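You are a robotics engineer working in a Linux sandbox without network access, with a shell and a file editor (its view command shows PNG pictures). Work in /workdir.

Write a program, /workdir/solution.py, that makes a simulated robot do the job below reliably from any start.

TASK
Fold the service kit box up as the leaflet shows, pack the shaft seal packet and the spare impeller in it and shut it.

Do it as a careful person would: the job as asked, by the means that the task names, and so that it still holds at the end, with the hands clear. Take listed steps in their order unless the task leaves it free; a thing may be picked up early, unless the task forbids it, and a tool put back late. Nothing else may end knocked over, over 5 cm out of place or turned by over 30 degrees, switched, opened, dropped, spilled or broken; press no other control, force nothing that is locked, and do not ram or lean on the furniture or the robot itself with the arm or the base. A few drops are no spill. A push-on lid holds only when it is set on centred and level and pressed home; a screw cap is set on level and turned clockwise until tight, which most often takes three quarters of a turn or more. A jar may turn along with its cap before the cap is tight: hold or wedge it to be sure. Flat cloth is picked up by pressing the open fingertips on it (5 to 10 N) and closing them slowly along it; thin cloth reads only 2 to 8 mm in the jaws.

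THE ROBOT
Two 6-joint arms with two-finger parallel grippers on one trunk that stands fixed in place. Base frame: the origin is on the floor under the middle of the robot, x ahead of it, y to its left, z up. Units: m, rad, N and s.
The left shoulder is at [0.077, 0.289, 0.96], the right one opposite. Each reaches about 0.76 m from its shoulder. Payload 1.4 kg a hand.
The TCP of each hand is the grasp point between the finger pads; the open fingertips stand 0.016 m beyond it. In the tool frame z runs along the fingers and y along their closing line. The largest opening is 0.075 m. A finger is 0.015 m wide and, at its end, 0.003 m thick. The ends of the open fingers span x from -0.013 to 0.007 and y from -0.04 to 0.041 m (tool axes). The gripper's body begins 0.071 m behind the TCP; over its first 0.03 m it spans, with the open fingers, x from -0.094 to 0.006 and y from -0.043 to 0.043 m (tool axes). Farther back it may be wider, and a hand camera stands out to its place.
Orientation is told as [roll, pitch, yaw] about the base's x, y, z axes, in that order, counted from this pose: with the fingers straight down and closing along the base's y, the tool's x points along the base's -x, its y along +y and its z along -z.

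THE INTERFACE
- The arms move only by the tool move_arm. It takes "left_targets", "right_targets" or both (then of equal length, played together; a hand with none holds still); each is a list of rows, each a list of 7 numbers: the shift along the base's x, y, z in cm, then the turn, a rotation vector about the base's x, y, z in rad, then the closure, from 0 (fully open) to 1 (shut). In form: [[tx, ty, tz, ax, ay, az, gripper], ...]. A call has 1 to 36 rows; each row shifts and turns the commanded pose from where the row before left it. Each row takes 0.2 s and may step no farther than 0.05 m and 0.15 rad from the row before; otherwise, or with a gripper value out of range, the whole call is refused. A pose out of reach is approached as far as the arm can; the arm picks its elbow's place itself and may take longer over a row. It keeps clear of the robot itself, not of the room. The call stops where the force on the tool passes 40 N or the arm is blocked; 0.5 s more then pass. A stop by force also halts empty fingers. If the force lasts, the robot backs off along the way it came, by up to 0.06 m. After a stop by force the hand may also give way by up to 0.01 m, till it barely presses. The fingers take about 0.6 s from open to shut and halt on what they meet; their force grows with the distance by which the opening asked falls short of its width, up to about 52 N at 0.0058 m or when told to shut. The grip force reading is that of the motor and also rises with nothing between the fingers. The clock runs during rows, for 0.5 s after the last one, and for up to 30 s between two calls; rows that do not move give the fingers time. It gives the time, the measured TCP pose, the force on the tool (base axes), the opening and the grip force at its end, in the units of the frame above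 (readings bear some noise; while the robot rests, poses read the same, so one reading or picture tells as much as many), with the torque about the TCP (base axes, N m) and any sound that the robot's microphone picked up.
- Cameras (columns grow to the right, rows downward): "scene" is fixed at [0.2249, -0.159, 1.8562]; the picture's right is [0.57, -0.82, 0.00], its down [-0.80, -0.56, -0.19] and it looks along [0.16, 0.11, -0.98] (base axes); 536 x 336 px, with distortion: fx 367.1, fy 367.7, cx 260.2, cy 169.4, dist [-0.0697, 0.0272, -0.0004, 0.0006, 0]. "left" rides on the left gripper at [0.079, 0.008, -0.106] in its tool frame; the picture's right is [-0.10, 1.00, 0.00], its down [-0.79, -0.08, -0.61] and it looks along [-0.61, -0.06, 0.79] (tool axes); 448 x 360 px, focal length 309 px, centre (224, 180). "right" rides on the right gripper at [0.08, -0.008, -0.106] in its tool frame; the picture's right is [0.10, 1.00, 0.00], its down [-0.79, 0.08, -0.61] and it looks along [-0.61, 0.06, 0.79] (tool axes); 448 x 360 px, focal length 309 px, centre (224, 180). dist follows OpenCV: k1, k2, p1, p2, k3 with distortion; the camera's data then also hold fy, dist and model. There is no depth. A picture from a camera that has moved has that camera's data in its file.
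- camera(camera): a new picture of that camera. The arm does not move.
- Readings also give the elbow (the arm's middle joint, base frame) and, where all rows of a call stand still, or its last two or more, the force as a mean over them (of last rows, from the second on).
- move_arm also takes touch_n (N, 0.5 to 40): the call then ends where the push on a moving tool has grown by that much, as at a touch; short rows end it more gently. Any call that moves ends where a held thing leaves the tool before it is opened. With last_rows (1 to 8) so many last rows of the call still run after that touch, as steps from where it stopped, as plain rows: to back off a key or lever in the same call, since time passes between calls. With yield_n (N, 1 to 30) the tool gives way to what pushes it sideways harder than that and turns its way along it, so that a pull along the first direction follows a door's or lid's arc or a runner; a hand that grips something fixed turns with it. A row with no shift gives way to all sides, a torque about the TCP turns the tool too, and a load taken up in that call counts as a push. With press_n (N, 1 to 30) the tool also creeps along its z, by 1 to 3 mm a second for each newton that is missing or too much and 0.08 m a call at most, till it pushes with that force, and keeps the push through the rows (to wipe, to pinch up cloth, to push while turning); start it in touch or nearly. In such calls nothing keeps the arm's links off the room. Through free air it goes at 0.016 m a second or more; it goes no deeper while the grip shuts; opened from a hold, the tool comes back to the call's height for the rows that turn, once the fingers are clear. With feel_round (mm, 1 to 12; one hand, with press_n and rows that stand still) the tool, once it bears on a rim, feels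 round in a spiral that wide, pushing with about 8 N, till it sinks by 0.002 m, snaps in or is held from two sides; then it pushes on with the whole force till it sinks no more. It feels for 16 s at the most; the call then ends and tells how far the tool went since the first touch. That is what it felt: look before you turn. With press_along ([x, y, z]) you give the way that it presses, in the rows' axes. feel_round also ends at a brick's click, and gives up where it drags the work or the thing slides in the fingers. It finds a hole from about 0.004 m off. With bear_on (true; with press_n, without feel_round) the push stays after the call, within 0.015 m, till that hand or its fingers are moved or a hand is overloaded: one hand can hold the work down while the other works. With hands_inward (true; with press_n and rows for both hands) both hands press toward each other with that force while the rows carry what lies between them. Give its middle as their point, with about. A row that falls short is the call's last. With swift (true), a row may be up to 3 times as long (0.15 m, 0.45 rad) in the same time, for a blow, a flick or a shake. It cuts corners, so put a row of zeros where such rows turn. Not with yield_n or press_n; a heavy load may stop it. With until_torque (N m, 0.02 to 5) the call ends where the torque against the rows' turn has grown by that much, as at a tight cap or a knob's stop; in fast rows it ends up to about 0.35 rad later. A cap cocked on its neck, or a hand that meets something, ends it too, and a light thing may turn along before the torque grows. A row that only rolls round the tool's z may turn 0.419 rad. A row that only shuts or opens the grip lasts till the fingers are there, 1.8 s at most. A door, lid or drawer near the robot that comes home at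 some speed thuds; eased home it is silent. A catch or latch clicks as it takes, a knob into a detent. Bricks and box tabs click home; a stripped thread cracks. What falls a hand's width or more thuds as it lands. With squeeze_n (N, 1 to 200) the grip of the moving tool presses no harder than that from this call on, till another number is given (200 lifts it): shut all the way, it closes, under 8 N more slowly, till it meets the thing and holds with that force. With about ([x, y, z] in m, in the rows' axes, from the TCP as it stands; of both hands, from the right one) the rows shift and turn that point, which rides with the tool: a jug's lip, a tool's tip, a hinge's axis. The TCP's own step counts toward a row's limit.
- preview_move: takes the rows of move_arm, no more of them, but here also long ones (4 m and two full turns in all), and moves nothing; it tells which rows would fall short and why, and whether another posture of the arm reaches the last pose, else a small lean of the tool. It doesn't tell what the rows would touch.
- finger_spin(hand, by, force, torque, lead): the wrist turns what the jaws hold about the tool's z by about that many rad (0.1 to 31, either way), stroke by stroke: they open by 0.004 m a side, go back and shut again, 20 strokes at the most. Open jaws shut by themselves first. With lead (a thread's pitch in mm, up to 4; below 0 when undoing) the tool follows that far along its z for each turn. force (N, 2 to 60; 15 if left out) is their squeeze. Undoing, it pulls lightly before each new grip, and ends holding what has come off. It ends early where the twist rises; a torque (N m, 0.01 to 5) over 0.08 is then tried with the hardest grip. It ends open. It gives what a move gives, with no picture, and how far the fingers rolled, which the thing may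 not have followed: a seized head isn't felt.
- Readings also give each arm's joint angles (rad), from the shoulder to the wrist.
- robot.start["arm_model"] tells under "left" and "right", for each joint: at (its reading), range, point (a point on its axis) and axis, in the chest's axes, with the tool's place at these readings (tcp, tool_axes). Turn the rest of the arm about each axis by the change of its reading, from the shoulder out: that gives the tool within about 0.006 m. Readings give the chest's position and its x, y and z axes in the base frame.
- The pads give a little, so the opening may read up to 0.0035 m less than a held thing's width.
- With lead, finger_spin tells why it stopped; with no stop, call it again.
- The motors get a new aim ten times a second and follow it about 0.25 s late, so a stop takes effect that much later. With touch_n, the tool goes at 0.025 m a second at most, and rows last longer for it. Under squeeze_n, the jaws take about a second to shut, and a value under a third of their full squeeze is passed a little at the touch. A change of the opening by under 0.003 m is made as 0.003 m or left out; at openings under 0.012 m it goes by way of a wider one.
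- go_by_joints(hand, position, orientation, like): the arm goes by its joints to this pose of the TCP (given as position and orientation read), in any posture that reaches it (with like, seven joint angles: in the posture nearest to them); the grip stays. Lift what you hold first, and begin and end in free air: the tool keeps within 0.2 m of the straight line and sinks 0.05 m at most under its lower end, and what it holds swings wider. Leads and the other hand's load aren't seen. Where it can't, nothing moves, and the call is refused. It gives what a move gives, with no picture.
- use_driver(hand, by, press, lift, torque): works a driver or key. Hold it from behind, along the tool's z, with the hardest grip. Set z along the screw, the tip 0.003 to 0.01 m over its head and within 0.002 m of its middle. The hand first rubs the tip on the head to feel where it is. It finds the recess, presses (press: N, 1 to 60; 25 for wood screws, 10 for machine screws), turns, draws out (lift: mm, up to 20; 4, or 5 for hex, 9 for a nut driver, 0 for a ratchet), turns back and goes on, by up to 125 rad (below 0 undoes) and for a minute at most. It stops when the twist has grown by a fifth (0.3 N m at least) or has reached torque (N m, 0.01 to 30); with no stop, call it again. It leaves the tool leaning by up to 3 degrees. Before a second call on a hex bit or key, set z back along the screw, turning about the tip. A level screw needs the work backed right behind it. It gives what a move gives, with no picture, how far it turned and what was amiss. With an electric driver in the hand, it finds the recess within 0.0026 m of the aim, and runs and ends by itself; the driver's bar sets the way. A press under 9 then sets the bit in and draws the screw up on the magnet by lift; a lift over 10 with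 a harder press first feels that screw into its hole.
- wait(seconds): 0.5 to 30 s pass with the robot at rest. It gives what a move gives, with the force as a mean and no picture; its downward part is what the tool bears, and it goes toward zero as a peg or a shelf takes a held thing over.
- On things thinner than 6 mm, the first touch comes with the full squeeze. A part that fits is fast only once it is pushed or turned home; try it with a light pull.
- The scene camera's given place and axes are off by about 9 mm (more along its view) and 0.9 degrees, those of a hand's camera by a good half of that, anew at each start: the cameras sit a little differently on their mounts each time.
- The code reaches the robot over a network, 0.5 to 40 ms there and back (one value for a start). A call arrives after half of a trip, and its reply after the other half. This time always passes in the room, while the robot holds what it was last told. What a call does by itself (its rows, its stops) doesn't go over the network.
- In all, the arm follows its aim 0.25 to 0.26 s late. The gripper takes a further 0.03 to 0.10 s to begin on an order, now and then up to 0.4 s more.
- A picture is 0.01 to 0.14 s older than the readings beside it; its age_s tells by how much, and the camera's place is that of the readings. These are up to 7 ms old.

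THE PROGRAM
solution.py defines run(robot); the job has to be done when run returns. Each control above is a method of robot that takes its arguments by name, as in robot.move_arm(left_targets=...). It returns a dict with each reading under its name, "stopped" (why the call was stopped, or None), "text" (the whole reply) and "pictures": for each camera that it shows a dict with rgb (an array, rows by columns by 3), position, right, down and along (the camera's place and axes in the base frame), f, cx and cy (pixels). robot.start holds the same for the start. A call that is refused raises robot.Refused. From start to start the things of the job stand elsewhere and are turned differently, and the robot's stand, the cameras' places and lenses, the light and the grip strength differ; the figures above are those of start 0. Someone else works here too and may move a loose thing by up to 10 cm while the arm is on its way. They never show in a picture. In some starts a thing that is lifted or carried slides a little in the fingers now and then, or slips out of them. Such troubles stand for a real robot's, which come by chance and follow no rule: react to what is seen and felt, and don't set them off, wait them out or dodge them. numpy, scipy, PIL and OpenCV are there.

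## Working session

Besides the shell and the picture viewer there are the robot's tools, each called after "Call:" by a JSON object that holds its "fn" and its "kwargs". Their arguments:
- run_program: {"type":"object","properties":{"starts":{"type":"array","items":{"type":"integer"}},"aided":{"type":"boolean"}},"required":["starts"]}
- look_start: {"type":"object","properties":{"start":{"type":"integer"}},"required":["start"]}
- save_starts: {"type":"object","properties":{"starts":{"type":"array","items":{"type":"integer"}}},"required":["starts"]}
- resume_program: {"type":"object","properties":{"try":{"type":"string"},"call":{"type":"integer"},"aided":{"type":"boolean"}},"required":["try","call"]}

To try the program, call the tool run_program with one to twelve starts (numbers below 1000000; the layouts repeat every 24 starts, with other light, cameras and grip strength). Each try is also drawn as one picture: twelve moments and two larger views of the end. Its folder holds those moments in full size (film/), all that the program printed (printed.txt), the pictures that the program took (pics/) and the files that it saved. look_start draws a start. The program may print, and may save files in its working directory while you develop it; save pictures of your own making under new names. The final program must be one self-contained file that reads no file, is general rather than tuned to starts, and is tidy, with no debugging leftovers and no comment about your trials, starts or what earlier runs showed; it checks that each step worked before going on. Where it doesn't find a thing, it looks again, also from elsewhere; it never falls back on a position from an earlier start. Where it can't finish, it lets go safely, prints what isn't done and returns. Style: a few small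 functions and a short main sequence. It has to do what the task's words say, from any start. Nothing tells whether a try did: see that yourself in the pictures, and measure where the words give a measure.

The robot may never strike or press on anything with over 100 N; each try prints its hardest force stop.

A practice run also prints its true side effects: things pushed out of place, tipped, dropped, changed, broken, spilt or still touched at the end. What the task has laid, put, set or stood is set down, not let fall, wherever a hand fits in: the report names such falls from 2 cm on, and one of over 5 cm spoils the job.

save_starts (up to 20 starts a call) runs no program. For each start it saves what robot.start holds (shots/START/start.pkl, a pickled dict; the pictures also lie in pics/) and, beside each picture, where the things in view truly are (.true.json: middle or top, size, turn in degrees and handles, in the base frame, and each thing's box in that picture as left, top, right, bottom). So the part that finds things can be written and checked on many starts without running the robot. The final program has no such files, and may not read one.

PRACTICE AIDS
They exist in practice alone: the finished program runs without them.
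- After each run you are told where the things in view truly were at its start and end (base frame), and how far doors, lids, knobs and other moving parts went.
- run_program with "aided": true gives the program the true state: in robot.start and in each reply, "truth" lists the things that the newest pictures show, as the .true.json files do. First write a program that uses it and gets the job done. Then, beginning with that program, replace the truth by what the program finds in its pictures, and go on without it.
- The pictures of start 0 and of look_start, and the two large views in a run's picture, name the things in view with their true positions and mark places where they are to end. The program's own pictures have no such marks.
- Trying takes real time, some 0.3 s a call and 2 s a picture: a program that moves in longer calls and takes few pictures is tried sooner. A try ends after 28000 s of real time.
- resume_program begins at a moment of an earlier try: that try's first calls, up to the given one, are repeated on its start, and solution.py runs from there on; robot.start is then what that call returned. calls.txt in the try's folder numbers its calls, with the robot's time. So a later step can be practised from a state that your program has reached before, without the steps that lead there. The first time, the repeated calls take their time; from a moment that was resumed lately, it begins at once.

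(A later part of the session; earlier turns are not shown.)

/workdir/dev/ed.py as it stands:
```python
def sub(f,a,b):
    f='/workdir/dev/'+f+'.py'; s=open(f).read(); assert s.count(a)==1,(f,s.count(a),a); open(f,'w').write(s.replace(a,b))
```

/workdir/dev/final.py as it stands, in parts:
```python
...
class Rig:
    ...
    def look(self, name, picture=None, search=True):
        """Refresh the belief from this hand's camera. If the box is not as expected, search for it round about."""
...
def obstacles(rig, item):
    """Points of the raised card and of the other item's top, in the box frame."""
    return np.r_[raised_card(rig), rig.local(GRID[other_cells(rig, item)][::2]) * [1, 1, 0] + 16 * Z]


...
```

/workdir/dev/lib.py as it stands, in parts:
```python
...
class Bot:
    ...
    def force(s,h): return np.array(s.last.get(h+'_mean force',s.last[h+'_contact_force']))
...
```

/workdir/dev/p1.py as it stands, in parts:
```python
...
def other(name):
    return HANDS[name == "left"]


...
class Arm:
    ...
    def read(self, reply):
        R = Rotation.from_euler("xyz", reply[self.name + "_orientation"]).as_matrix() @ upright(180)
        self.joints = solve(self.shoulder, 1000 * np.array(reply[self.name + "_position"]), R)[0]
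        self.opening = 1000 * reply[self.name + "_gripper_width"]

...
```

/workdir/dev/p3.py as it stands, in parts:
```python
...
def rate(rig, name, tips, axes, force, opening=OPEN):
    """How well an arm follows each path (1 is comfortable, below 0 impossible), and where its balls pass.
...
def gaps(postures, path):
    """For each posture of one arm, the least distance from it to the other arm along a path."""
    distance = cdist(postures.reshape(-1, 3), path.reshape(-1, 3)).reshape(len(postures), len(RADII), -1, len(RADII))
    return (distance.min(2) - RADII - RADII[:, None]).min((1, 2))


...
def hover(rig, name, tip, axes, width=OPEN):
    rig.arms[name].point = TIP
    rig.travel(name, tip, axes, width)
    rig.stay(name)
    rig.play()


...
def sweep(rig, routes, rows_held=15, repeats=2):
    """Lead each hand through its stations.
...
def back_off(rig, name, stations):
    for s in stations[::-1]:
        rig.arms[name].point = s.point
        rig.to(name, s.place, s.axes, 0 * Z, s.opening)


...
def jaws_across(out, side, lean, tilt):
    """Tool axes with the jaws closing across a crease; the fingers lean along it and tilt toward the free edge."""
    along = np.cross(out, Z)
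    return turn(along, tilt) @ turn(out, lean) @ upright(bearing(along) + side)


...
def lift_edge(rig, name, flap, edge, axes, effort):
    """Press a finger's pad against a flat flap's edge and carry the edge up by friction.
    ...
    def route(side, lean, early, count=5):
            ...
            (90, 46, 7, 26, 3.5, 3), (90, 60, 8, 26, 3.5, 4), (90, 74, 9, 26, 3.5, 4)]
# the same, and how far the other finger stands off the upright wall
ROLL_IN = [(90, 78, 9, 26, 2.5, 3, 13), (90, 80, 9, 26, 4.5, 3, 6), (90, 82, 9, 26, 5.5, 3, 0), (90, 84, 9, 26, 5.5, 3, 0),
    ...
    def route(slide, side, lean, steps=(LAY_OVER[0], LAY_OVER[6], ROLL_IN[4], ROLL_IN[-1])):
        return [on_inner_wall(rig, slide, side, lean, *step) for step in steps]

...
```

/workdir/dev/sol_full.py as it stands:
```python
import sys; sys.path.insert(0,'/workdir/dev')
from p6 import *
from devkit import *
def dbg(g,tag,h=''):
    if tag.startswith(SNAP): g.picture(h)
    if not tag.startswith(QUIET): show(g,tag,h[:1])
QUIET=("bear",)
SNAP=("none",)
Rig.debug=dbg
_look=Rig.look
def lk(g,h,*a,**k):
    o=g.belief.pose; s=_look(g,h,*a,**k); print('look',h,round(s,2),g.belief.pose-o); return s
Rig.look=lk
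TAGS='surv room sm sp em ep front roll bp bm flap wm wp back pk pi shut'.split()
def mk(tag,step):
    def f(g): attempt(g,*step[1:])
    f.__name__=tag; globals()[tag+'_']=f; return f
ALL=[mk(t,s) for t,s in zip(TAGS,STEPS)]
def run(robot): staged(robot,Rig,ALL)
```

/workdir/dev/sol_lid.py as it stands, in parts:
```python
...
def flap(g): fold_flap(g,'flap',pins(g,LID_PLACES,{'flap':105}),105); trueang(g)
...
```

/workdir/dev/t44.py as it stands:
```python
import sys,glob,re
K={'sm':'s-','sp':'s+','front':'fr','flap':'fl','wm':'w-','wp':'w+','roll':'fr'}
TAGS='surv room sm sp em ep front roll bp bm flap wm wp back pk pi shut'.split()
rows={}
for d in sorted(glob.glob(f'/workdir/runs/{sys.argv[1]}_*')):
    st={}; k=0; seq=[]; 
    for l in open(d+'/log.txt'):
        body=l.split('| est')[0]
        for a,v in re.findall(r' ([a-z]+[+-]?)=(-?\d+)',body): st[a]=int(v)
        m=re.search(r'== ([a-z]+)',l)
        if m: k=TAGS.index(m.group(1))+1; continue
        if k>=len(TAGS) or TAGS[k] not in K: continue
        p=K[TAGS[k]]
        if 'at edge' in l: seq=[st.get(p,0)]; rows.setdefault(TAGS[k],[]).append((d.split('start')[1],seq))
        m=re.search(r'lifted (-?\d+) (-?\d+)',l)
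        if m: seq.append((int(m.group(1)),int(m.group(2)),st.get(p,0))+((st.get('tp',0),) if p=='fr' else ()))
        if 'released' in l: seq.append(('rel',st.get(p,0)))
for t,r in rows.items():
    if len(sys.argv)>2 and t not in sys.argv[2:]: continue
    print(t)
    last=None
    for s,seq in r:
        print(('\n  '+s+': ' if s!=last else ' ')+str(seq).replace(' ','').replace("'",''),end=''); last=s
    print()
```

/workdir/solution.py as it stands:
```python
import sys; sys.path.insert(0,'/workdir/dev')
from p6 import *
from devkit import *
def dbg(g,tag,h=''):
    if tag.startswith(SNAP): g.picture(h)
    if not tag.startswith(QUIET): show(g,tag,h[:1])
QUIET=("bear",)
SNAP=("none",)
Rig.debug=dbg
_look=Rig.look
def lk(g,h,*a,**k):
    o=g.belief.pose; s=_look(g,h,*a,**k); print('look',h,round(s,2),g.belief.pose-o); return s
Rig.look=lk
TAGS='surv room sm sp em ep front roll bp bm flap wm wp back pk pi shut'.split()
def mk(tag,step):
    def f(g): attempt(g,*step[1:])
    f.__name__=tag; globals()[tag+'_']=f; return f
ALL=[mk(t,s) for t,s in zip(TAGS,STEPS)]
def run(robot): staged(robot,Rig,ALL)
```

```bash
cd /workdir; python dev/t44.py 124 flap 2>&1 | cut -c1-260 | head -40; cat dev/devkit.py | head -80
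```

```text
flap

  51: [0,(13,-27,5)] [5,(40,-3,43),(rel,21)]
  54: [0,(13,-27,4)] [4,(40,-3,41),(rel,20)]
  55: [0,(11,-31,7)] [7,(24,-18,79),(rel,38)]
  56: [0,(42,-3,40),(rel,19)]
  57: [0,(40,-4,38),(rel,17)]
  59: [0,(45,0,36),(rel,16)]
  62: [0,(43,-5,44),(rel,21)]
  63: [0,(43,-2,40),(rel,19)]
  68: [0,(43,1,36),(rel,16)]
  69: [0,(12,-28,0)] [0,(8,-30,0)] [0,(10,-31,0)] [0,(8,-33,0)] [0,(11,-32,0)] [0,(7,-33,0)] [0,(11,-28,0)] [0,(8,-30,0)] [0,(10,-29,0)] [0,(8,-29,0)] [0,(11,-30,0)] [0,(8,-31,0),(rel,0)] [0,(15,-27,3)] [3,(38,-4,40),(rel,19)]
  70: [0,(43,-2,40),(rel,19)]
import sys,os,pickle,glob,time,numpy as np,cv2
np.set_printoptions(precision=1,suppress=True,linewidth=220)
SHORT={'left side':'side-','right side':'side+','left front ear':'front ear-','right front ear':'front ear+','left back ear':'back ear-','right back ear':'back ear+',
 'front wall':'front','wall top':'top','inner wall':'inner','back wall':'back','lid':'lid','lid flap':'flap','left lid wing':'wing-','right lid wing':'wing+'}
AB={'side-':'s-','side+':'s+','front ear-':'fe-','front ear+':'fe+','back ear-':'be-','back ear+':'be+','front':'fr','top':'tp','inner':'in','back':'bk','lid':'ld','flap':'fl','wing-':'w-','wing+':'w+'}
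class Spy:
    "wraps the robot: counts calls, keeps the truth"
    def __init__(s,robot):
        s.r=robot; s.start=robot.start; s.Refused=robot.Refused; s.T={}; s.n=0; s.pics=[]; s.take(robot.start)
    def take(s,r):
        if 'clock' in r: s.clock=r['clock']
        if 'left_position' in r: s.last=r
        t=r.get('truth',[]); t=t if isinstance(t,list) else t['things']
        for x in t: n=x['name'].replace('service kit box ',''); s.T[SHORT.get(n,n)]=x
    def __getattr__(s,k):
        f=getattr(s.r,k)
        def g(**kw):
            r=f(**kw); s.n+=1; s.take(r)
            if k!='preview_move':
                odd=[l for l in r['text'].split('\n') if l and not l.startswith(('stops so far','left_','right_','clock','chest','left joints','right joints'))]
                if odd and k!='camera': print('   !',s.n,str(odd)[:300])
            if k=='camera': s.pics.append(dict(n=s.n,cam=kw['camera'],pic=r['pictures'][kw['camera']],r={a:b for a,b in s.last.items() if a.startswith(('left_','right_'))},T=dict(s.T)))
            return r
        return g
    def ang(s,n): return s.T[n]['now']
    def box(s): b=s.T['service kit box']; return np.array(b['centre'])*1000,b['yaw']
def show(rig,tag,hands='',est=False):
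    s=rig.robot; o=[f'{s.n} {tag}']
    for h,a in rig.arms.items():
        if h[0] in hands: o.append(f"{h[0]}:"+'%.0f,%.0f,%.0f'%tuple(rig.at(h)[0])+' P%.0f,%.0f,%.0f'%tuple(rig.push(h))+f" w{a.opening:.1f} g{s.last[h+'_grasp_force']:.0f}")
    if 'service kit box' in s.T:
        c,y=s.box(); b=np.r_[c,y,s.T['service kit box']['tilt']]; old=s.__dict__.setdefault('old',{})
        if est or np.abs(b-old.get('b',0)).max()>2.5: o.append(f"box{c.round().astype(int)} {y:.0f} t{b[4]:.0f}"); old['b']=b
        for n,t in s.T.items():
            if 'now' in t and (abs(t['now']-old.get(n,0))>1 or est and abs(t['now'])>1.5): o.append(f"{AB[n]}={t['now']:.0f}"); old[n]=t['now']
    if est: o.append(f"| est{rig.belief.x[:4]} "+' '.join(f"{AB[n]}={rig.belief.angle(n):.0f}" for n in AB if abs(rig.belief.angle(n))>0.9))
    print(*o)
def key(r): return f"{r['clock']:.1f}_"+'_'.join(f'{v:.3f}' for v in list(r['left_position'])+list(r['right_position']))
def staged(robot,Rig,stages):
    "runs the stages; after each one a checkpoint is saved, which a resumed run picks up"
    sys.stdout=open('log.txt','w',buffering=1)
    spy=Spy(robot); first=0; rig=None
    if robot.start['clock']>0:
        best=None
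        for f in glob.glob('/workdir/dev/ck/*.key'):
            v=np.loadtxt(f); d=abs(v[0]-spy.clock)*0.003+np.abs(v[1:]-np.r_[spy.last['left_position'],spy.last['right_position']]).sum()
            if best is None or d<best[0]: best=(d,f)
        print('resume',best); rig,name,spy.T,spy.n=pickle.load(open(best[1][:-4]+'.pkl','rb')); rig.robot=spy; spy.take(robot.start); rig.note(robot.start)
        for h,a in rig.arms.items(): a.cal=rig.belief.x[rig.belief.CAL[h]]; a.rewind(a.state())
        first=[f.__name__ for f in stages].index(name)+1
    else: rig=Rig(spy)
    try:
        for f in stages[first:]:
            f(rig); spy.take(spy.wait(seconds=0.5)); show(rig,'== '+f.__name__,est=True)
            rig.robot=None; p=f"/workdir/dev/ck/{os.path.basename(os.getcwd())}_{f.__name__}"
            pickle.dump((rig,f.__name__,spy.T,spy.n),open(p+'.pkl','wb')); rig.robot=spy
            np.savetxt(p+'.key',np.r_[spy.clock,spy.last['left_position'],spy.last['right_position']])
    except Exception:
        import traceback; print(traceback.format_exc()[-1500:]); show(rig,'failed','lr',True)
    pickle.dump(spy.pics,open('pics.pkl','wb'))
```

```bash
cd /workdir/dev; for f in p1 p1b p2 p3 p4 p5 p6; do cp $f.py ${f}_124.py; done; cat ed.py; cat > e1.py <<'EOF'
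from ed import sub
# share_out: brace and growing gap
sub('p3','''    best = (-np.inf,)
    for name in HANDS:
        work, a = rate(rig, name, tips, axes, force, opening)
        hold, b = rate(rig, other(name), holds.tips[:, None] + [0 * Z, 70 * Z], np.stack([holds.axes] * 2, 1),
                       np.array([-holds.press * Z, 0 * Z]), vec(holds.opening, OPEN))
''','''    best, brace = (-np.inf,), force[1] * [-0.5, -0.5, 0]
    for name in HANDS:
        work, a = rate(rig, name, tips, axes, force, opening)
        hold, b = rate(rig, other(name), holds.tips[:, None] + [0 * Z, 70 * Z, 0 * Z], np.stack([holds.axes] * 3, 1),
                       np.array([-holds.press * Z, 0 * Z, brace - holds.press * Z]), vec(holds.opening, OPEN, holds.opening))
''')
sub('p3','''                gap = np.minimum(*(gaps(b[j, 2 * k], half) for k, half in enumerate(np.split(a[i], 2))))
                total += np.interp(gap, (-100, 23, 40), (-12.6, -0.3, 0))
''','''                true, led = np.split(a[i], 2)
                gap = np.min([gaps(b[j, 0], true), gaps(b[j, 3], led), gaps(b[j, 5], led[1]) + 8], 0)
                total += np.interp(gap - 4 * min(rig.retries, 4), (-100, 23, 40), (-12.6, -0.3, 0))
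''')
sub('p3','45.5, 3.7, (-20, -8, 4))','45.5, 4.2, (-20, -8, 4))')
sub('p3','''        for tilt, effort in ((-7, 1.04), (-4, 1.11), (-8, 1.11), (-5, 1.16), (-10, 1.16), (-7, 1.22)):
            along = lift_edge(rig, name, flap, edge.place, jaws_across(flap.out, *choice[1:3], tilt), effort)
''','''        _, side, lean, _ = choice
        for tilt, share, effort in ((-7, 0, 1.04), (-4, 0, 1.11), (-8, 1, 1.11), (-5, 1, 1.16), (-10, 0, 1.2)):
            axes = jaws_across(flap.out, side, lean - 6 * share * np.sign(lean), tilt)
            along = lift_edge(rig, name, flap, edge.place, axes, effort)
''')
sub('p3','''# the angles of the front wall, its top and its inner wall; how far along that one finger pushes; how hard ahead and down
LAY_OVER = [(15, 10, 0, 52, 0, 0), (28, 10, 0, 44, 0, 0), (40, 10, 0, 38, 0.5, 0), (52, 10, 0, 32, 1.5, 0),
            (64, 12, 0, 28, 2, 0), (76, 15, 0, 26, 2.5, 0),''','''# the angles of the front wall, its top and its inner wall; how far along that one finger pushes; how hard ahead and down
STAND_UP = [(15, 0, 0, 50, 0, 0), (20, 0, 0, 24, 0.3, 0), (28, 0, 0, 3, 1.2, -0.5), (42, 0, 0, -12, 2.2, -1.2),
            (60, 0, 0, -17, 3.2, -1.4), (76, 0, 0, -17, 4, -0.6), (90, 0, 0, -17, 4.4, 0)]
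LAY_OVER = [(40, 10, 0, 38, 0, 0), (52, 10, 0, 32, 0.3, 0),
            (64, 12, 0, 28, 1.2, 0), (76, 15, 0, 26, 2.2, 0),''')
sub('p3','steps=(LAY_OVER[0], LAY_OVER[6], ROLL_IN[4], ROLL_IN[-1])','steps=(STAND_UP[0], STAND_UP[-1], LAY_OVER[4], ROLL_IN[4], ROLL_IN[-1])')
sub('p3','''    sweep(rig, {name: route(*choice, LAY_OVER)}, 0, 0)
''','''    sweep(rig, {name: route(*choice, STAND_UP)}, 12)
    back_off(rig, name, route(*choice, STAND_UP[1:]))
    sweep(rig, {name: route(*choice, LAY_OVER)}, 0, 0)
''')
sub('p2','return cost + 0.07 * self.retries * np','return cost + 0.07 * min(self.retries, 5) * np')
sub('p6','for rig.retries in range(7):','for rig.retries in range(10):')
sub('p4','''    way, things = np.linspace(tip, goal, 30), obstacles(rig, item)
    heights = np.clip(22 + np.max(things[:, 2] * (cdist(way[:, :2], things[:, :2]) < 85), 1), 25, 73)
    rise = max(np.argmax(heights > 25) - 1, 0)
    rig.to(name, way[rise] + 25 * Z, speed=100)
    rig.to(name, way[rise] + heights.max() * Z)
    hover(rig, name, goal + heights.max() * Z, put, width=0)
    for _ in range(3):
        if np.linalg.norm(goal) < SIDE:
            rig.look(name)
            rig.to(name, goal + 73 * Z, put)
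''','''    way, things = np.linspace(tip, goal, 30), obstacles(rig, item)
    heights = np.clip(25 + np.max(things[:, 2] * (cdist(way[:, :2], things[:, :2]) < 85), 1), 25, 77)
    rise = max(np.argmax(heights > 25) - 1, 0)
    rig.to(name, way[rise] + 25 * Z, speed=100)
    rig.to(name, way[rise] + heights.max() * Z)
    hover(rig, name, goal + heights.max() * Z, put, width=0)
    for _ in range(3):
        if np.linalg.norm(goal) < SIDE:
            rig.look(name)
            rig.to(name, goal + 73 * Z, put)
''')
EOF
python e1.py; grep -n "== pk\|carry impeller\|carried\|gripped" ../runs/124_start{51,54,55,56,57,59}/log.txt | cut -c1-150 | grep -A3 "== pk" | grep -v "== pk"
```

```text
def sub(f,a,b):
    f='/workdir/dev/'+f+'.py'; s=open(f).read(); assert s.count(a)==1,(f,s.count(a),a); open(f,'w').write(s.replace(a,b))
../runs/124_start51/log.txt:402:carry impeller right 0.43 [ 184.1 -191.6    3. ] [ 4.8  1.3 -8.7] [-37.   3.   6.] [-8.7  0.  -5. ]
../runs/124_start51/log.txt:404:carry impeller right 1.01 [ 152.9 -236.9    2.5] [ 4.2 -0.  -9.1] [-37.7   3.    5.5] [-9.1  0.  -4.2]
../runs/124_start51/log.txt:406:carry impeller right 1.01 [ 152.6 -247.5    2.5] [ 4.2 -0.  -9.1] [-37.7   3.    5.5] [-9.1  0.  -4.2]
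--
../runs/124_start54/log.txt:396:carry impeller right -0.69 [ 235.7 -139.1    3.9] [ 6.2  1.7 -7.7] [-35.1   3.    6.9] [-7.7  0.  -6.4]
../runs/124_start54/log.txt:402:carry impeller right 1.09 [ 106.3 -165.8    1.6] [ 2.5  0.7 -9.7] [-39.1   3.    4.6] [-9.7  0.  -2.6]
../runs/124_start54/log.txt:404:carry impeller right 1.09 [ 103.1 -164.6    1.6] [ 2.5  0.7 -9.7] [-39.1   3.    4.6] [-9.7  0.  -2.6]
--
../runs/124_start55/log.txt:439:carry impeller right 1.13 [ -45.2 -303.1    1. ] [ 1.7 -0.  -9.8] [-39.8   3.    4. ] [-9.8  0.  -1.7]
../runs/124_start55/log.txt:441:carry impeller right 1.13 [ -49.1 -304.5    1. ] [ 1.7 -0.  -9.8] [-39.8   3.    4. ] [-9.8  0.  -1.7]
../runs/124_start55/log.txt:443:567 gripped r:-52,-306,-2 P0,0,0 w53.3 g16
--
../runs/124_start56/log.txt:397:carry impeller right 0.41 [ 190.8 -160.6    3.4] [ 5.5  1.5 -8.2] [-36.1   3.    6.4] [-8.2  0.  -5.7]
../runs/124_start56/log.txt:399:carry impeller right 0.53 [ 177.1 -159.     3. ] [ 4.8  1.3 -8.7] [-37.   3.   6.] [-8.7  0.  -5. ]
../runs/124_start56/log.txt:401:510 gripped r:173,-160,-1 P1,0,-1 w52.8 g17
--
../runs/124_start57/log.txt:440:carry impeller right 0.43 [188.8 -78.    3. ] [ 4.8  1.3 -8.7] [-37.   3.   6.] [-8.7  0.  -5. ]
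../runs/124_start57/log.txt:442:carry impeller right 0.44 [ 198.  -125.2    3. ] [ 4.8  1.3 -8.7] [-37.   3.   6.] [-8.7  0.  -5. ]
../runs/124_start57/log.txt:444:carry impeller right 0.44 [ 199.9 -157.8    3. ] [ 4.8  1.3 -8.7] [-37.   3.   6.] [-8.7  0.  -5. ]
--
../runs/124_start59/log.txt:554:carry impeller right 1.12 [ 112.4 -223.     1.6] [ 2.5 -0.7 -9.7] [-39.1   3.    4.6] [-9.7  0.  -2.6]
../runs/124_start59/log.txt:556:carry impeller right 1.12 [ 110.  -219.5    1.6] [ 2.5 -0.7 -9.7] [-39.1   3.    4.6] [-9.7  0.  -2.6]
../runs/124_start59/log.txt:558:766 gripped r:109,-220,-2 P0,0,-0 w53.5 g16
```

```bash
cd /workdir; grep -n "== ep\|== front" runs/124_start71/log.txt | cut -c1-100; sed -n '/== pk/,$p' runs/124_start56/log.txt | cut -c1-200 | head -24; python - <<'EOF'
import json,glob
f=sorted(glob.glob('/workdir/runs/124_start56/film/*'))
print(f)
EOF
```

```text
185:258 == ep box[380  -7 742] 13 t0 be-=-30 s-=89 be+=-33 fe-=88 s+=89 fe+=88 | est[373.4  -9.3 743
218:297 == front box[419  60 741] 27 t0 be-=-30 s-=88 be+=-33 fe-=88 fr=16 tp=37 s+=89 fe+=88 | est[
506 == pk box[427  49 741] 9 t0 s-=90 be-=88 bk=41 fe-=90 fr=90 w-=94 s+=89 tp=85 be+=88 in=94 fe+=90 fl=72 w+=92 | est[420.   46.2 740.6   8.7] s-=92 s+=90 fe-=90 fe+=90 be-=90 be+=89 fr=87 tp=90 in=
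carry impeller right 0.41 [ 190.8 -160.6    3.4] [ 5.5  1.5 -8.2] [-36.1   3.    6.4] [-8.2  0.  -5.7]
see impeller right [615.4 -85.9] 0 0.66
carry impeller right 0.53 [ 177.1 -159.     3. ] [ 4.8  1.3 -8.7] [-37.   3.   6.] [-8.7  0.  -5. ]
509 down r:172,-160,-2 P1,0,-2 w74.9 g0
510 gripped r:173,-160,-1 P1,0,-1 w52.8 g17
   ! 511 ['heard: thud', 'stopped in row 15 (right hand): the held thing left the tool; the commanded pose is now the measured one']
511 SETBACK a move was cut short: stopped in row 15 (right hand): the held thing left the tool; the commanded pose is now the measured one l:-117,399,190 P0,0,-2 w74.9 g0 box[414  47 741] 3 t0
again [411.9  40.5 740. ] 2.6716177620543693 0.85
peer right 0.87 [210  12]
look right 0.86 [-10.   -0.9  -6.2]
inside impeller [-73.6  -2.1  -0.6] 0.0
carry impeller right 0.33 [ 203.3 -138.9    3. ] [ 4.8  1.3 -8.7] [-37.   3.   6.] [-8.7  0.  -5. ]
see impeller right [ 750.  -135.1] 0 0.0
see impeller scene [342.8 284.7] 0 0.0
see impeller right [442.6 -42.9] 0 0.0
see impeller right [671.3 -14.9] 0 0.0
see impeller left [677.5 -67.5] 0 0.0
see impeller right [626.  -85.2] 0 0.0
see impeller right [ 677.5 -157.1] 0 0.0
see impeller left [492.9  28.7] 0 0.0
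541 SETBACK the impeller is not to be seen l:-148,381,192 P0,0,-2 w74.9 g0
again [414.9  40.  740. ] 4.479563958873744 0.84
peer left 0.86 [150  12]
['/workdir/runs/124_start56/film/00_0s.png', '/workdir/runs/124_start56/film/01_66s.png', '/workdir/runs/124_start56/film/02_111s.png', '/workdir/runs/124_start56/film/03_278s.png', '/workdir/runs/124_start56/film/04_414s.png', '/workdir/runs/124_start56/film/05_578s.png', '/workdir/runs/124_start56/film/06_844s.png', '/workdir/runs/124_start56/film/07_972s.png', '/workdir/runs/124_start56/film/08_1048s.png', '/workdir/runs/124_start56/film/09_1142s.png', '/workdir/runs/124_start56/film/10_1220s.png', '/workdir/runs/124_start56/film/11_1313s.png']
```

```bash
cd /workdir; cp dev/sol_full.py solution.py; sed -i 's/def run(robot): staged(robot,Rig,ALL)/def run(robot): staged(robot,Rig,ALL[:8])/' solution.py; sed -n '296,300p' runs/124_start71/calls.txt | cut -c1-150; python dev/dry.py 124_start71_front roll 2>&1 | tail -30 | cut -c1-160
```

```text
296 563.0 s move_arm
297 564.0 s wait
298 567.7 s move_arm
299 567.7 s camera
300 571.5 s move_arm
share 1.55 right (0, 0, 6) hold [-25.   55.    4.2] [-1.  -1.8 -9.8] [-4.9 -8.5  2.1]
== roll 0.6 85 [ 529. -248.] [ 417. -264.]
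```

Call:
{"fn": "resume_program", "kwargs": {"try": "124_start71", "call": 297, "aided": true}}

```text
start 71: the program ran to its end; ended at 661 s after 54 calls; force stops 0; side effects: none; picture: runs/125_start71/film.png
truly, at the start (base frame, m): service kit box middle [0.429, 0.195, 0.741], turned -17.0 degrees; shaft seal packet middle [0.627, -0.139, 0.749], turned 103.0 degrees; service kit box inside top [0.43, 0.196, 0.743], turned -17.0 degrees; spare impeller middle [0.365, -0.23, 0.748], turned 148.0 degrees; service kit box left lid wing middle [0.391, 0.42, 0.741], turned to 0.0 degrees (shut 90.0, open 0.0); service kit box lid flap middle [0.515, 0.477, 0.741], turned to 0.0 degrees (shut 90.0, open 0.0); service kit box left back ear middle [0.351, 0.325, 0.741], turned to 0.0 degrees (shut 90.0, open 0.0); service kit box lid middle [0.488, 0.387, 0.741], turned to 0.0 degrees (shut 90.0, open 0.0); service kit box back wall middle [0.459, 0.293, 0.741], turned to -0.0 degrees (shut 90.0, open 0.0); service kit box left side middle [0.321, 0.227, 0.741], turned to -0.0 degrees (shut 90.0, open 0.0); service kit box right lid wing middle [0.586, 0.361, 0.741], turned to 0.0 degrees (shut 90.0, open 0.0); service kit box right back ear middle [0.567, 0.26, 0.741], turned to 0.0 degrees (shut 90.0, open 0.0); service kit box left front ear middle [0.292, 0.129, 0.741], turned to -0.0 degrees (shut 90.0, open 0.0)
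truly, at the end (base frame, m): service kit box middle [0.42, 0.059, 0.741], turned 26.0 degrees; shaft seal packet middle [0.531, -0.245, 0.749], turned 13.0 degrees; service kit box inside top [0.419, 0.06, 0.743], turned 26.0 degrees; spare impeller middle [0.427, -0.258, 0.748], turned 149.0 degrees; service kit box lid flap middle [0.289, 0.323, 0.742], turned to 0.4 degrees (shut 90.0, open 0.0); service kit box lid middle [0.33, 0.239, 0.742], turned to -0.1 degrees (shut 90.0, open 0.0); service kit box right lid wing middle [0.42, 0.287, 0.742], turned to 0.1 degrees (shut 90.0, open 0.0); service kit box left lid wing middle [0.237, 0.197, 0.742], turned to 0.1 degrees (shut 90.0, open 0.0); service kit box back wall middle [0.374, 0.151, 0.742], turned to 0.1 degrees (shut 90.0, open 0.0); service kit box right back ear middle [0.468, 0.192, 0.768], turned to -32.6 degrees (shut 90.0, open 0.0); service kit box left back ear middle [0.285, 0.103, 0.768], turned to -29.4 degrees (shut 90.0, open 0.0); service kit box wall top middle [0.452, -0.007, 0.795], turned to 86.9 degrees (shut 90.0, open 0.0); service kit box left side middle [0.342, 0.02, 0.768], turned to 90.0 degrees (shut 90.0, open 0.0); service kit box inner wall middle [0.45, -0.004, 0.769], turned to 92.3 degrees (shut 90.0, open 0.0); service kit box right front ear middle [0.503, 0.018, 0.768], turned to 89.6 degrees (shut 90.0, open 0.0)
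truly, parts that move: service kit box left lid wing turns from 90 (shut) to 0 (open) degrees: 0 at the start, 0 to 0.1 on the way, 0.1 at the end; service kit box lid flap turns from 90 (shut) to 0 (open) degrees: 0 at the start, 0 to 0.6 on the way, 0.4 at the end; service kit box left back ear turns from 90 (shut) to 0 (open) degrees: 0 at the start, -58.1 to 0.3 on the way, -29.4 at the end; service kit box lid turns from 90 (shut) to 0 (open) degrees: 0 at the start, -0.3 to 1.5 on the way, -0.1 at the end; service kit box back wall turns from 90 (shut) to 0 (open) degrees: -0 at the start, -2 to 0.3 on the way, 0.1 at the end; service kit box left side turns from 90 (shut) to 0 (open) degrees: -0 at the start, -0 to 154.7 on the way, 90 at the end; service kit box right lid wing turns from 90 (shut) to 0 (open) degrees: 0 at the start, 0 to 0.3 on the way, 0.1 at the end; service kit box right back ear turns from 90 (shut) to 0 (open) degrees: 0 at the start, -68.2 to 0.2 on the way, -32.6 at the end
```

```bash
cd /workdir; cut -c1-150 runs/125_start71/log.txt | sed 's/ w[0-9.]* g[0-9]* / /'
```

```text
resume (np.float64(0.0006000000000000172), '/workdir/dev/ck/124_start71_front.key')
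share 1.55 right (0, 0, 6) hold [-25.   55.    4.2] [-1.  -1.8 -9.8] [-4.9 -8.5  2.1]
look left 0.88 [-1.1 -0.5  0.3]
300 hold l:-28,59,2 P0,0,-16 box[419  60 741] 27 t0 be-=-30 s-=88 be+=-33 fe-=88 fr=16 tp=37 s+=89 fe+=88
look right 0.87 [-1.6 -2.2 -0.4]
303 swept [   0.  -187.    14.1] [0. 0. 0.] r:1,-183,20 P0,-1,-0 w60.0 g0
304 swept [   0.  -161.    14.9] [-0.4  0.7 -0.5] r:4,-169,19 P0,2,-1 w60.2 g1
305 swept [   0.  -139.5   17.1] [-0.4  0.3 -1.1] r:1,-135,21 P-0,1,0 fr=20 tp=52 in=4
306 swept [   0.  -121.7   23. ] [-0.3  0.4 -1. ] r:-2,-122,22 P-0,3,-1 fr=26 tp=56 in=5
307 swept [   0.  -107.7   33.1] [-0.2  0.8 -1.4] r:-1,-112,37 P0,5,-2 fr=43 tp=42 in=2
308 swept [  0.  -94.4  41.3] [-0.   1.1 -2.1] r:-2,-97,46 P1,6,-3 fr=62 tp=39
309 swept [  0.  -80.9  44.4] [ 0.1  0.2 -3. ] r:-1,-72,53 P1,4,-2 fe-=92 fr=90 tp=38 fe+=92
310 swept [  0.  -80.9  44.4] [ 0.2 -0.4 -3. ] r:-2,-73,53 P1,3,-3 w60.0 g0
311 swept [  0.  -80.9  44.4] [ 0.3 -0.8 -2.9] r:-2,-73,53 P1,3,-3 w60.0 g0
312 held r:-2,-73,53 P1,3,-3 w60.0 g0
313 swept [   0.  -156.    61.6] [0. 0. 0.] r:-0,-152,59 P-0,-1,-0 fe-=89 fr=48 fe+=88
314 swept [   0.  -137.    72.6] [ 0.1 -0.4  0.1] r:-1,-132,72 P0,-0,-0 w60.0 g0
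315 swept [   0.  -115.7   81.2] [ 0.1 -0.9  0.3] r:-1,-111,80 P0,0,-0 fr=50
316 swept [  0.  -93.1  85.9] [ 0.1 -1.3  0.3] r:-0,-88,86 P0,0,0 fr=64 tp=41
317 swept [  0.  -71.   86.8] [ 0.2 -1.8  0.3] r:-1,-66,86 P1,1,-0 fr=79 tp=42 fe+=89
318 swept [  0.  -59.8  83. ] [ 0.3 -2.3  0.6] r:-1,-54,81 P0,0,-1 fr=83 tp=51 in=3
319 swept [  0.  -52.3  76.8] [ 0.4 -2.6  0.6] r:-1,-49,76 P1,0,-2 fr=85 tp=55
320 swept [  0.  -47.1  69.2] [ 0.4 -2.8  1.1] r:-1,-43,65 P1,-0,-2 fr=86 tp=71 in=7
321 swept [  0.  -44.3  61.1] [ 0.4 -2.8  0.9] r:-1,-39,62 P1,-0,-2 fe-=90 fr=90 tp=72
321 held r:-1,-39,62 P1,-0,-2 w60.2 g0
322 swept [  0.  -44.   58.8] [0. 0. 0.] r:-1,-36,59 P0,1,-3 fe-=91 tp=76 in=9 fe+=90
323 swept [  0.  -43.8  57.7] [ 0.2 -1.3  0. ] r:-2,-30,58 P0,2,-3 tp=80
324 swept [  0.  -43.7  56.5] [ 0.3 -2.1  0.2] r:-2,-34,55 P0,3,-3 tp=83
325 swept [  0.  -43.7  55.4] [ 0.5 -2.9  0.4] r:-2,-35,54 P0,2,-3 tp=84
326 swept [  0.  -43.7  52.6] [ 0.5 -2.9  0.4] r:-1,-36,52 P1,1,-4 fe-=90 tp=88
327 swept [  0.  -42.2  49.2] [ 0.5 -2.9  0.7] r:-2,-37,46 P1,0,-5 s-=90 tp=96 in=11
328 swept [  0.  -41.3  44.7] [ 0.6 -2.8  0.8] r:-1,-38,43 P1,-0,-6 tp=98 in=13
329 swept [  0.  -41.8  38.8] [ 0.7 -2.8  0.7] r:-1,-41,40 P1,-0,-8 in=18
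330 swept [  0.  -42.7  32.2] [ 0.7 -2.7  0.4] r:-1,-44,34 P1,-1,-7 in=31
331 swept [  0.  -43.5  25.6] [ 0.7 -2.5  0.4] r:0,-46,26 P1,-2,-6 in=44
332 swept [  0.  -45.   19.3] [ 0.6 -2.4  0.7] r:1,-47,17 P1,-2,-5 in=52
333 swept [  0.  -46.8  14.6] [ 0.5 -2.3  0.8] r:1,-48,13 P1,-2,-4 in=56
334 swept [  0.  -46.8  14.6] [ 0.4 -2.2  1. ] r:1,-47,13 P1,-2,-4 w36.2 g2
335 swept [  0.  -46.8  14.6] [ 0.3 -2.2  1.3] r:1,-47,12 P1,-2,-3 w36.2 g1
336 held r:1,-47,12 P1,-2,-3 w36.2 g1
337 pinched r:1,-46,9 P0,-2,-2 tp=96 in=64
338 pinched r:1,-53,10 P0,-1,-3 tp=71 in=109
340 eased r:0,-70,16 P0,-0,2 tp=69
   ! 341 ['stopped in row 11 (right hand): the held thing left the tool; the commanded pose is now the measured one']
342 slid r:-2,-71,1 P0,-0,-12 tp=79 in=101
   ! 344 ['heard: click, click']
344 eased r:-4,-72,10 P1,-0,1 w9.1 g11
346 topped r:-3,-71,53 P1,0,-16 tp=87 in=92
351 == roll box[420  59 741] 26 t0 be-=-29 s-=90 be+=-33 fe-=90 fr=90 tp=87 s+=90 in=92 fe+=90 | est[410.5  53.8 744.1  25.9] s-=90 s+=90 fe-=90 fe+=9
```

```bash
cd /workdir; for s in 70 62; do sed -n '/== front/,/== roll/p' runs/124_start$s/log.txt | cut -c1-130 | sed 's/ w[0-9.]* g[0-9]* / /; s/swept//' | tail -n +9; done
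```

```text
264  [   0.  -137.    72.6] [ 0.4 -0.3  0.4] r:-1,-135,74 P1,2,-2 fr=38 tp=34
265  [   0.  -115.7   81.2] [ 0.3 -0.4  0.2] r:1,-114,82 P1,2,-3 fr=49 tp=38 in=3
266  [  0.  -93.1  85.9] [ 0.2 -0.7  0.1] r:2,-90,87 P0,2,-2 fr=62 tp=44 in=5
267  [  0.  -71.   86.8] [ 0.  -1.1 -0.1] r:2,-67,88 P0,2,-2 fr=76
268  [  0.  -59.8  83. ] [-0.1 -1.5 -0.1] r:2,-55,83 P-0,2,-2 fr=81 tp=49 in=6
269  [  0.  -52.3  76.8] [-0.3 -1.8 -0.4] r:1,-49,79 P0,2,-3 fr=84 fe+=89 tp=52 fe-=89
270  [  0.  -47.1  69.2] [-0.4 -2.2 -0. ] r:1,-42,66 P-1,1,-4 tp=68 in=10
271  [  0.  -44.3  61.1] [-0.4 -2.5  0.2] r:1,-41,59 P-1,1,-4 tp=79
271 held r:1,-41,59 P-1,1,-4 w60.6 g1
272  [  0.  -44.   58.8] [0. 0. 0.] r:1,-37,57 P-1,1,-3 fr=88
273  [  0.  -43.8  57.7] [-0.1 -1.   0.1] r:1,-33,57 P-1,3,-3 fr=90 fe-=91 in=8
274  [  0.  -43.7  56.5] [-0.1 -1.6  0.4] r:1,-38,54 P-0,4,-4 tp=83
275  [  0.  -43.7  55.4] [-0.2 -2.1  0.6] r:1,-38,54 P-1,3,-4 w39.0 g3
276  [  0.  -43.7  52.6] [-0.3 -2.7  0.7] r:1,-38,52 P-0,2,-4 tp=87
277  [  0.  -42.2  49.2] [-0.4 -2.9  0.8] r:1,-39,48 P-0,1,-6 s-=90 tp=93
278  [  0.  -41.3  44.7] [-0.4 -2.8  1. ] r:1,-40,43 P-0,0,-7 tp=97 in=12
279  [  0.  -41.8  38.8] [-0.5 -2.7  0.9] r:1,-42,40 P-1,-0,-7 tp=98 in=17
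280  [  0.  -42.7  32.2] [-0.6 -2.5  0.3] r:2,-45,37 P-0,-1,-9 in=24
281  [  0.  -43.5  25.6] [-0.7 -1.9 -0.2] r:1,-50,29 P-0,-1,-8 in=41
282  [  0.  -45.   19.3] [-0.7 -1.6 -0.4] r:-0,-49,21 P-1,-1,-7 in=48
283  [  0.  -46.8  14.6] [-0.5 -1.4 -0.6] r:-1,-49,16 P-0,-1,-6 in=52
284  [  0.  -46.8  14.6] [-0.3 -1.2 -0.3] r:-3,-49,12 P-0,-1,-5 in=55
285  [  0.  -46.8  14.6] [-0.1 -1.1  0.1] r:-3,-48,12 P-0,-1,-4 w36.0 g0
286 held r:-3,-48,12 P-0,-1,-4 w36.0 g1
287 pinched r:-3,-48,11 P-0,-1,-4 tp=96 fe-=90 in=62
288 pinched r:-3,-53,11 P-0,-0,-6 tp=69 in=108
289 pinched r:-3,-54,11 P-0,-0,-5 tp=71 in=109
291 eased r:-1,-72,21 P1,0,-2 tp=69
   ! 292 ['heard: click, click', 'stopped in row 9 (right hand): the force on the tool passed its limit at 40 N (the readings are 
293 slid r:-3,-72,1 P-1,-0,-11 tp=82 in=98
295 eased r:1,-72,16 P0,0,0 w9.3 g12
297 topped r:-0,-71,53 P0,0,-19 tp=88 in=91
302 == roll box[404  64 741] 27 t0 s+=90 be+=-29 fr=90 s-=90 be-=-28 fe+=90 tp=89 fe-=90 in=90 | est[409.2  57.4 741.9  27.1] s-=9
233  [   0.  -137.    72.6] [-0.1 -0.8  0.2] r:2,-133,74 P0,1,-1 fr=38 tp=36
234  [   0.  -115.7   81.2] [-0.3 -1.1  0.2] r:2,-113,81 P0,1,-1 fr=48 tp=42 in=3
235  [  0.  -93.1  85.9] [-0.4 -1.4  0.1] r:1,-90,87 P-1,1,1 fr=61 tp=46
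236  [  0.  -71.   86.8] [-0.5 -1.6  0.1] r:1,-68,87 P-1,1,-0 fr=74 tp=48 in=4
237  [  0.  -59.8  83. ] [-0.6 -1.8  0. ] r:1,-57,84 P-1,1,-2 fr=80 tp=51
238  [  0.  -52.3  76.8] [-0.7 -2.1  0.1] r:1,-49,77 P-0,1,-3 fr=83 tp=58 in=7
239  [  0.  -47.1  69.2] [-0.7 -2.4  0.4] r:-0,-44,66 P-1,1,-4 tp=72 in=9
240  [  0.  -44.3  61.1] [-0.7 -2.7  0.5] r:-0,-42,61 P-0,1,-4 fr=84 tp=79
240 held r:-0,-42,61 P-0,1,-4 w60.1 g0
241  [  0.  -44.   58.8] [0. 0. 0.] r:0,-35,56 P-0,1,-2 fr=90 fe+=90 tp=81 fe-=92
242  [  0.  -43.8  57.7] [-0.  -1.   0.2] r:0,-33,56 P-0,2,-3 fe+=91
243  [  0.  -43.7  56.5] [-0.  -1.6  0.6] r:0,-37,54 P-0,4,-3 tp=85
244  [  0.  -43.7  55.4] [-0.1 -2.2  0.8] r:1,-37,53 P-0,3,-3 tp=86
245  [  0.  -43.7  52.6] [-0.1 -2.8  1. ] r:0,-37,51 P-0,2,-4 s-=89 tp=88
246  [  0.  -42.2  49.2] [-0.1 -2.8  1. ] r:0,-38,48 P-0,1,-4 tp=93
247  [  0.  -41.3  44.7] [-0.2 -2.8  1. ] r:0,-39,44 P0,0,-5 s-=90 tp=97 in=11
248  [  0.  -41.8  38.8] [-0.2 -2.8  0.7] r:0,-42,41 P1,-0,-8 in=16
249  [  0.  -42.7  32.2] [-0.3 -2.6  0.2] r:1,-45,37 P0,-1,-9 tp=98 in=26 fe-=91
250  [  0.  -43.5  25.6] [-0.4 -2.1 -0.5] r:1,-49,31 P0,-1,-9 fe+=90 in=40
251  [  0.  -45.   19.3] [-0.2 -1.8 -0.3] r:-1,-48,18 P0,-2,-6 in=51
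252  [  0.  -46.8  14.6] [-0.1 -1.6 -0.2] r:-1,-49,13 P-0,-2,-3 in=54
253  [  0.  -46.8  14.6] [ 0.1 -1.5  0.3] r:-2,-48,11 P-0,-2,-3 in=56
254  [  0.  -46.8  14.6] [ 0.2 -1.3  0.7] r:-2,-48,11 P0,-1,-2 w36.5 g0
255 held r:-2,-48,11 P0,-1,-2 w36.5 g1
256 pinched r:-2,-49,11 P0,-1,-3 tp=96 in=63 fe-=90
257 pinched r:-2,-55,12 P0,-0,-4 tp=71 in=109
259 eased r:-1,-72,18 P0,0,1 tp=69
   ! 260 ['heard: click, click', 'stopped in row 9 (right hand): the held thing left the tool; the commanded pose is now the measu
261 slid r:-3,-72,2 P-1,-0,-10 tp=81 in=100
263 eased r:2,-72,15 P0,0,0 w9.0 g30
265 topped r:-2,-71,53 P-0,-0,-15 tp=89 in=90
270 == roll box[409  63 741] 27 t0 s+=90 be+=-32 fr=90 fe+=90 s-=90 tp=89 be-=-23 in=90 fe-=90 | est[412.1  52.2 741.6  25.5] s-=9
```

```bash
cd /workdir/dev; cat > e2.py <<'EOF'
import re
s=open('p3.py').read()
a=s.index('STAND_UP = ['); b=s.index('# the same, and how far the other finger')
s=s[:a]+'''STAND_UP = [(22, 0, 0, 48, 0, 0), (28, 0, 0, 22, 0.2, 0), (36, 0, 0, 0, 1, 0), (48, 0, 0, -14, 2.2, -0.3),
            (62, 0, 0, -21, 3.4, 0), (77, 0, 0, -22, 4, 0.5), (90, 0, 0, -22, 4.2, 1)]
LAY_OVER = [(40, 10, 0, 38, 0, 0), (52, 10, 0, 32, 0, 0), (64, 12, 0, 28, 0.6, 0), (76, 15, 0, 26, 1.4, 0),
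            (88, 20, 2, 26, 2.2, 0.5), (90, 32, 5, 26, 2.6, 2), (90, 46, 7, 26, 2.6, 3), (90, 60, 8, 26, 2.6, 4),
            (90, 74, 9, 26, 2.6, 4)]
'''+s[b:]
open('p3.py','w').write(s)
EOF
python e2.py; cd ..; python dev/build.py; cp dev/sol_full.py solution.py; for k in 51 57 59 69 70; do python dev/dry.py 124_start${k}_flap wm 2>&1 | grep share| cut -c1-160; grep -A12 "== flap" runs/124_start$k/log.txt | grep -m1 share | cut -c1-160; done; cat dev/build.py
```

```text
2332 lines; longest 139 41 over 120
share 1.85 right (-20, 0, -6, -28) hold [ 80.  220.    4.2] [-1.5  1.5 -9.8] [-6.9  6.9  2.1]
share 1.88 right (-20, 0, -6, -28) hold [ 80. 205.   3.] [  0.   0. -10.] [-8.7  5.   0. ]
share 1.87 right (-20, 0, -6, -28) hold [ 80.  220.    4.2] [-1.5  1.5 -9.8] [-6.9  6.9  2.1]
share 1.88 right (-20, 0, -6, -28) hold [ 80.  220.    4.2] [-1.5  1.5 -9.8] [-6.9  6.9  2.1]
share 1.59 right (-20, 0, -6, -28) hold [ 80.  220.    6.5] [ 1.5 -5.7 -8.1] [-2.1  7.8 -5.9]
share 1.8 right (-20, 0, -6, -28) hold [ 80. 185.   3.] [  0.   0. -10.] [-7.1  7.1  0. ]
share 1.87 right (-20, 0, -6, -28) hold [ 80.  220.    4.2] [-1.5  1.5 -9.8] [-6.9  6.9  2.1]
share 1.88 right (-20, 0, -6, -28) hold [ 80. 205.   3.] [  0.   0. -10.] [-8.7  5.   0. ]
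share 1.8 right (-20, 0, -6, -28) hold [ 80.  220.    4.2] [-1.5  1.5 -9.8] [-6.9  6.9  2.1]
share 1.88 right (-20, 0, -6, -28) hold [ 80. 205.   3.] [  0.   0. -10.] [-8.7  5.   0. ]
"build the self-contained solution: python dev/build.py -> dev/final.py"
import re,ast
src=[open(f'/workdir/dev/{n}.py').read() for n in 'p1 p1b p2 p3 p4 p5 p6'.split()]
head,rest=src[0].split('import cv2',1)
body=[]
for s in ['import cv2'+rest]+src[1:]:
    L=[l for l in s.split('\n') if not re.match(r'(from \S+ )?import ',l)]
    L=[l for l in L if not (l.strip().startswith(('rig.debug(','print(','self.debug(')) and 'Not done' not in l) and not l.endswith('# dev')]
    body.append('\n'.join(L).strip('\n'))
out=head+'''import re
from collections import namedtuple
from contextlib import suppress
from itertools import product

import cv2
import numpy as np
from scipy.ndimage import gaussian_filter, map_coordinates
from scipy.spatial.distance import cdist
from scipy.spatial.transform import Rotation

'''+'\n\n\n'.join(body)+'\n'
ast.parse(out); open('/workdir/dev/final.py','w').write(out)
t=ast.parse(out); names=[n.id for n in ast.walk(t) if isinstance(n,ast.Name) and isinstance(n.ctx,ast.Load)]+[n.attr for n in ast.walk(t) if isinstance(n,ast.Attribute) and isinstance(n.ctx,ast.Load)]
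for n in ast.walk(t):
    if isinstance(n,(ast.FunctionDef,ast.ClassDef)) and n.name not in names and not n.name.startswith('__') and n.name!='run': print('unused',n.name)
    if isinstance(n,ast.FunctionDef):
        st={x.id for x in ast.walk(n) if isinstance(x,ast.Name) and isinstance(x.ctx,ast.Store)}|{a.arg for a in n.args.args}; ld={x.id for x in ast.walk(n) if isinstance(x,ast.Name) and isinstance(x.ctx,ast.Load)}
        for v in st-ld-{'_','self'}: print('unused in',n.name,v)
for n in t.body:
    if isinstance(n,ast.Assign):
        for x in ast.walk(n):
            if isinstance(x,ast.Name) and isinstance(x.ctx,ast.Store) and x.id not in names and x.id!='_': print('unused',x.id)
print(len(out.split('\n')),'lines; longest',max(map(len,out.split('\n'))),sum(len(l)>120 for l in out.split('\n')),'over 120')
```

```bash
cd /workdir; cp dev/final.py solution.py; python -c "import solution"
```

```text
(no output)
```

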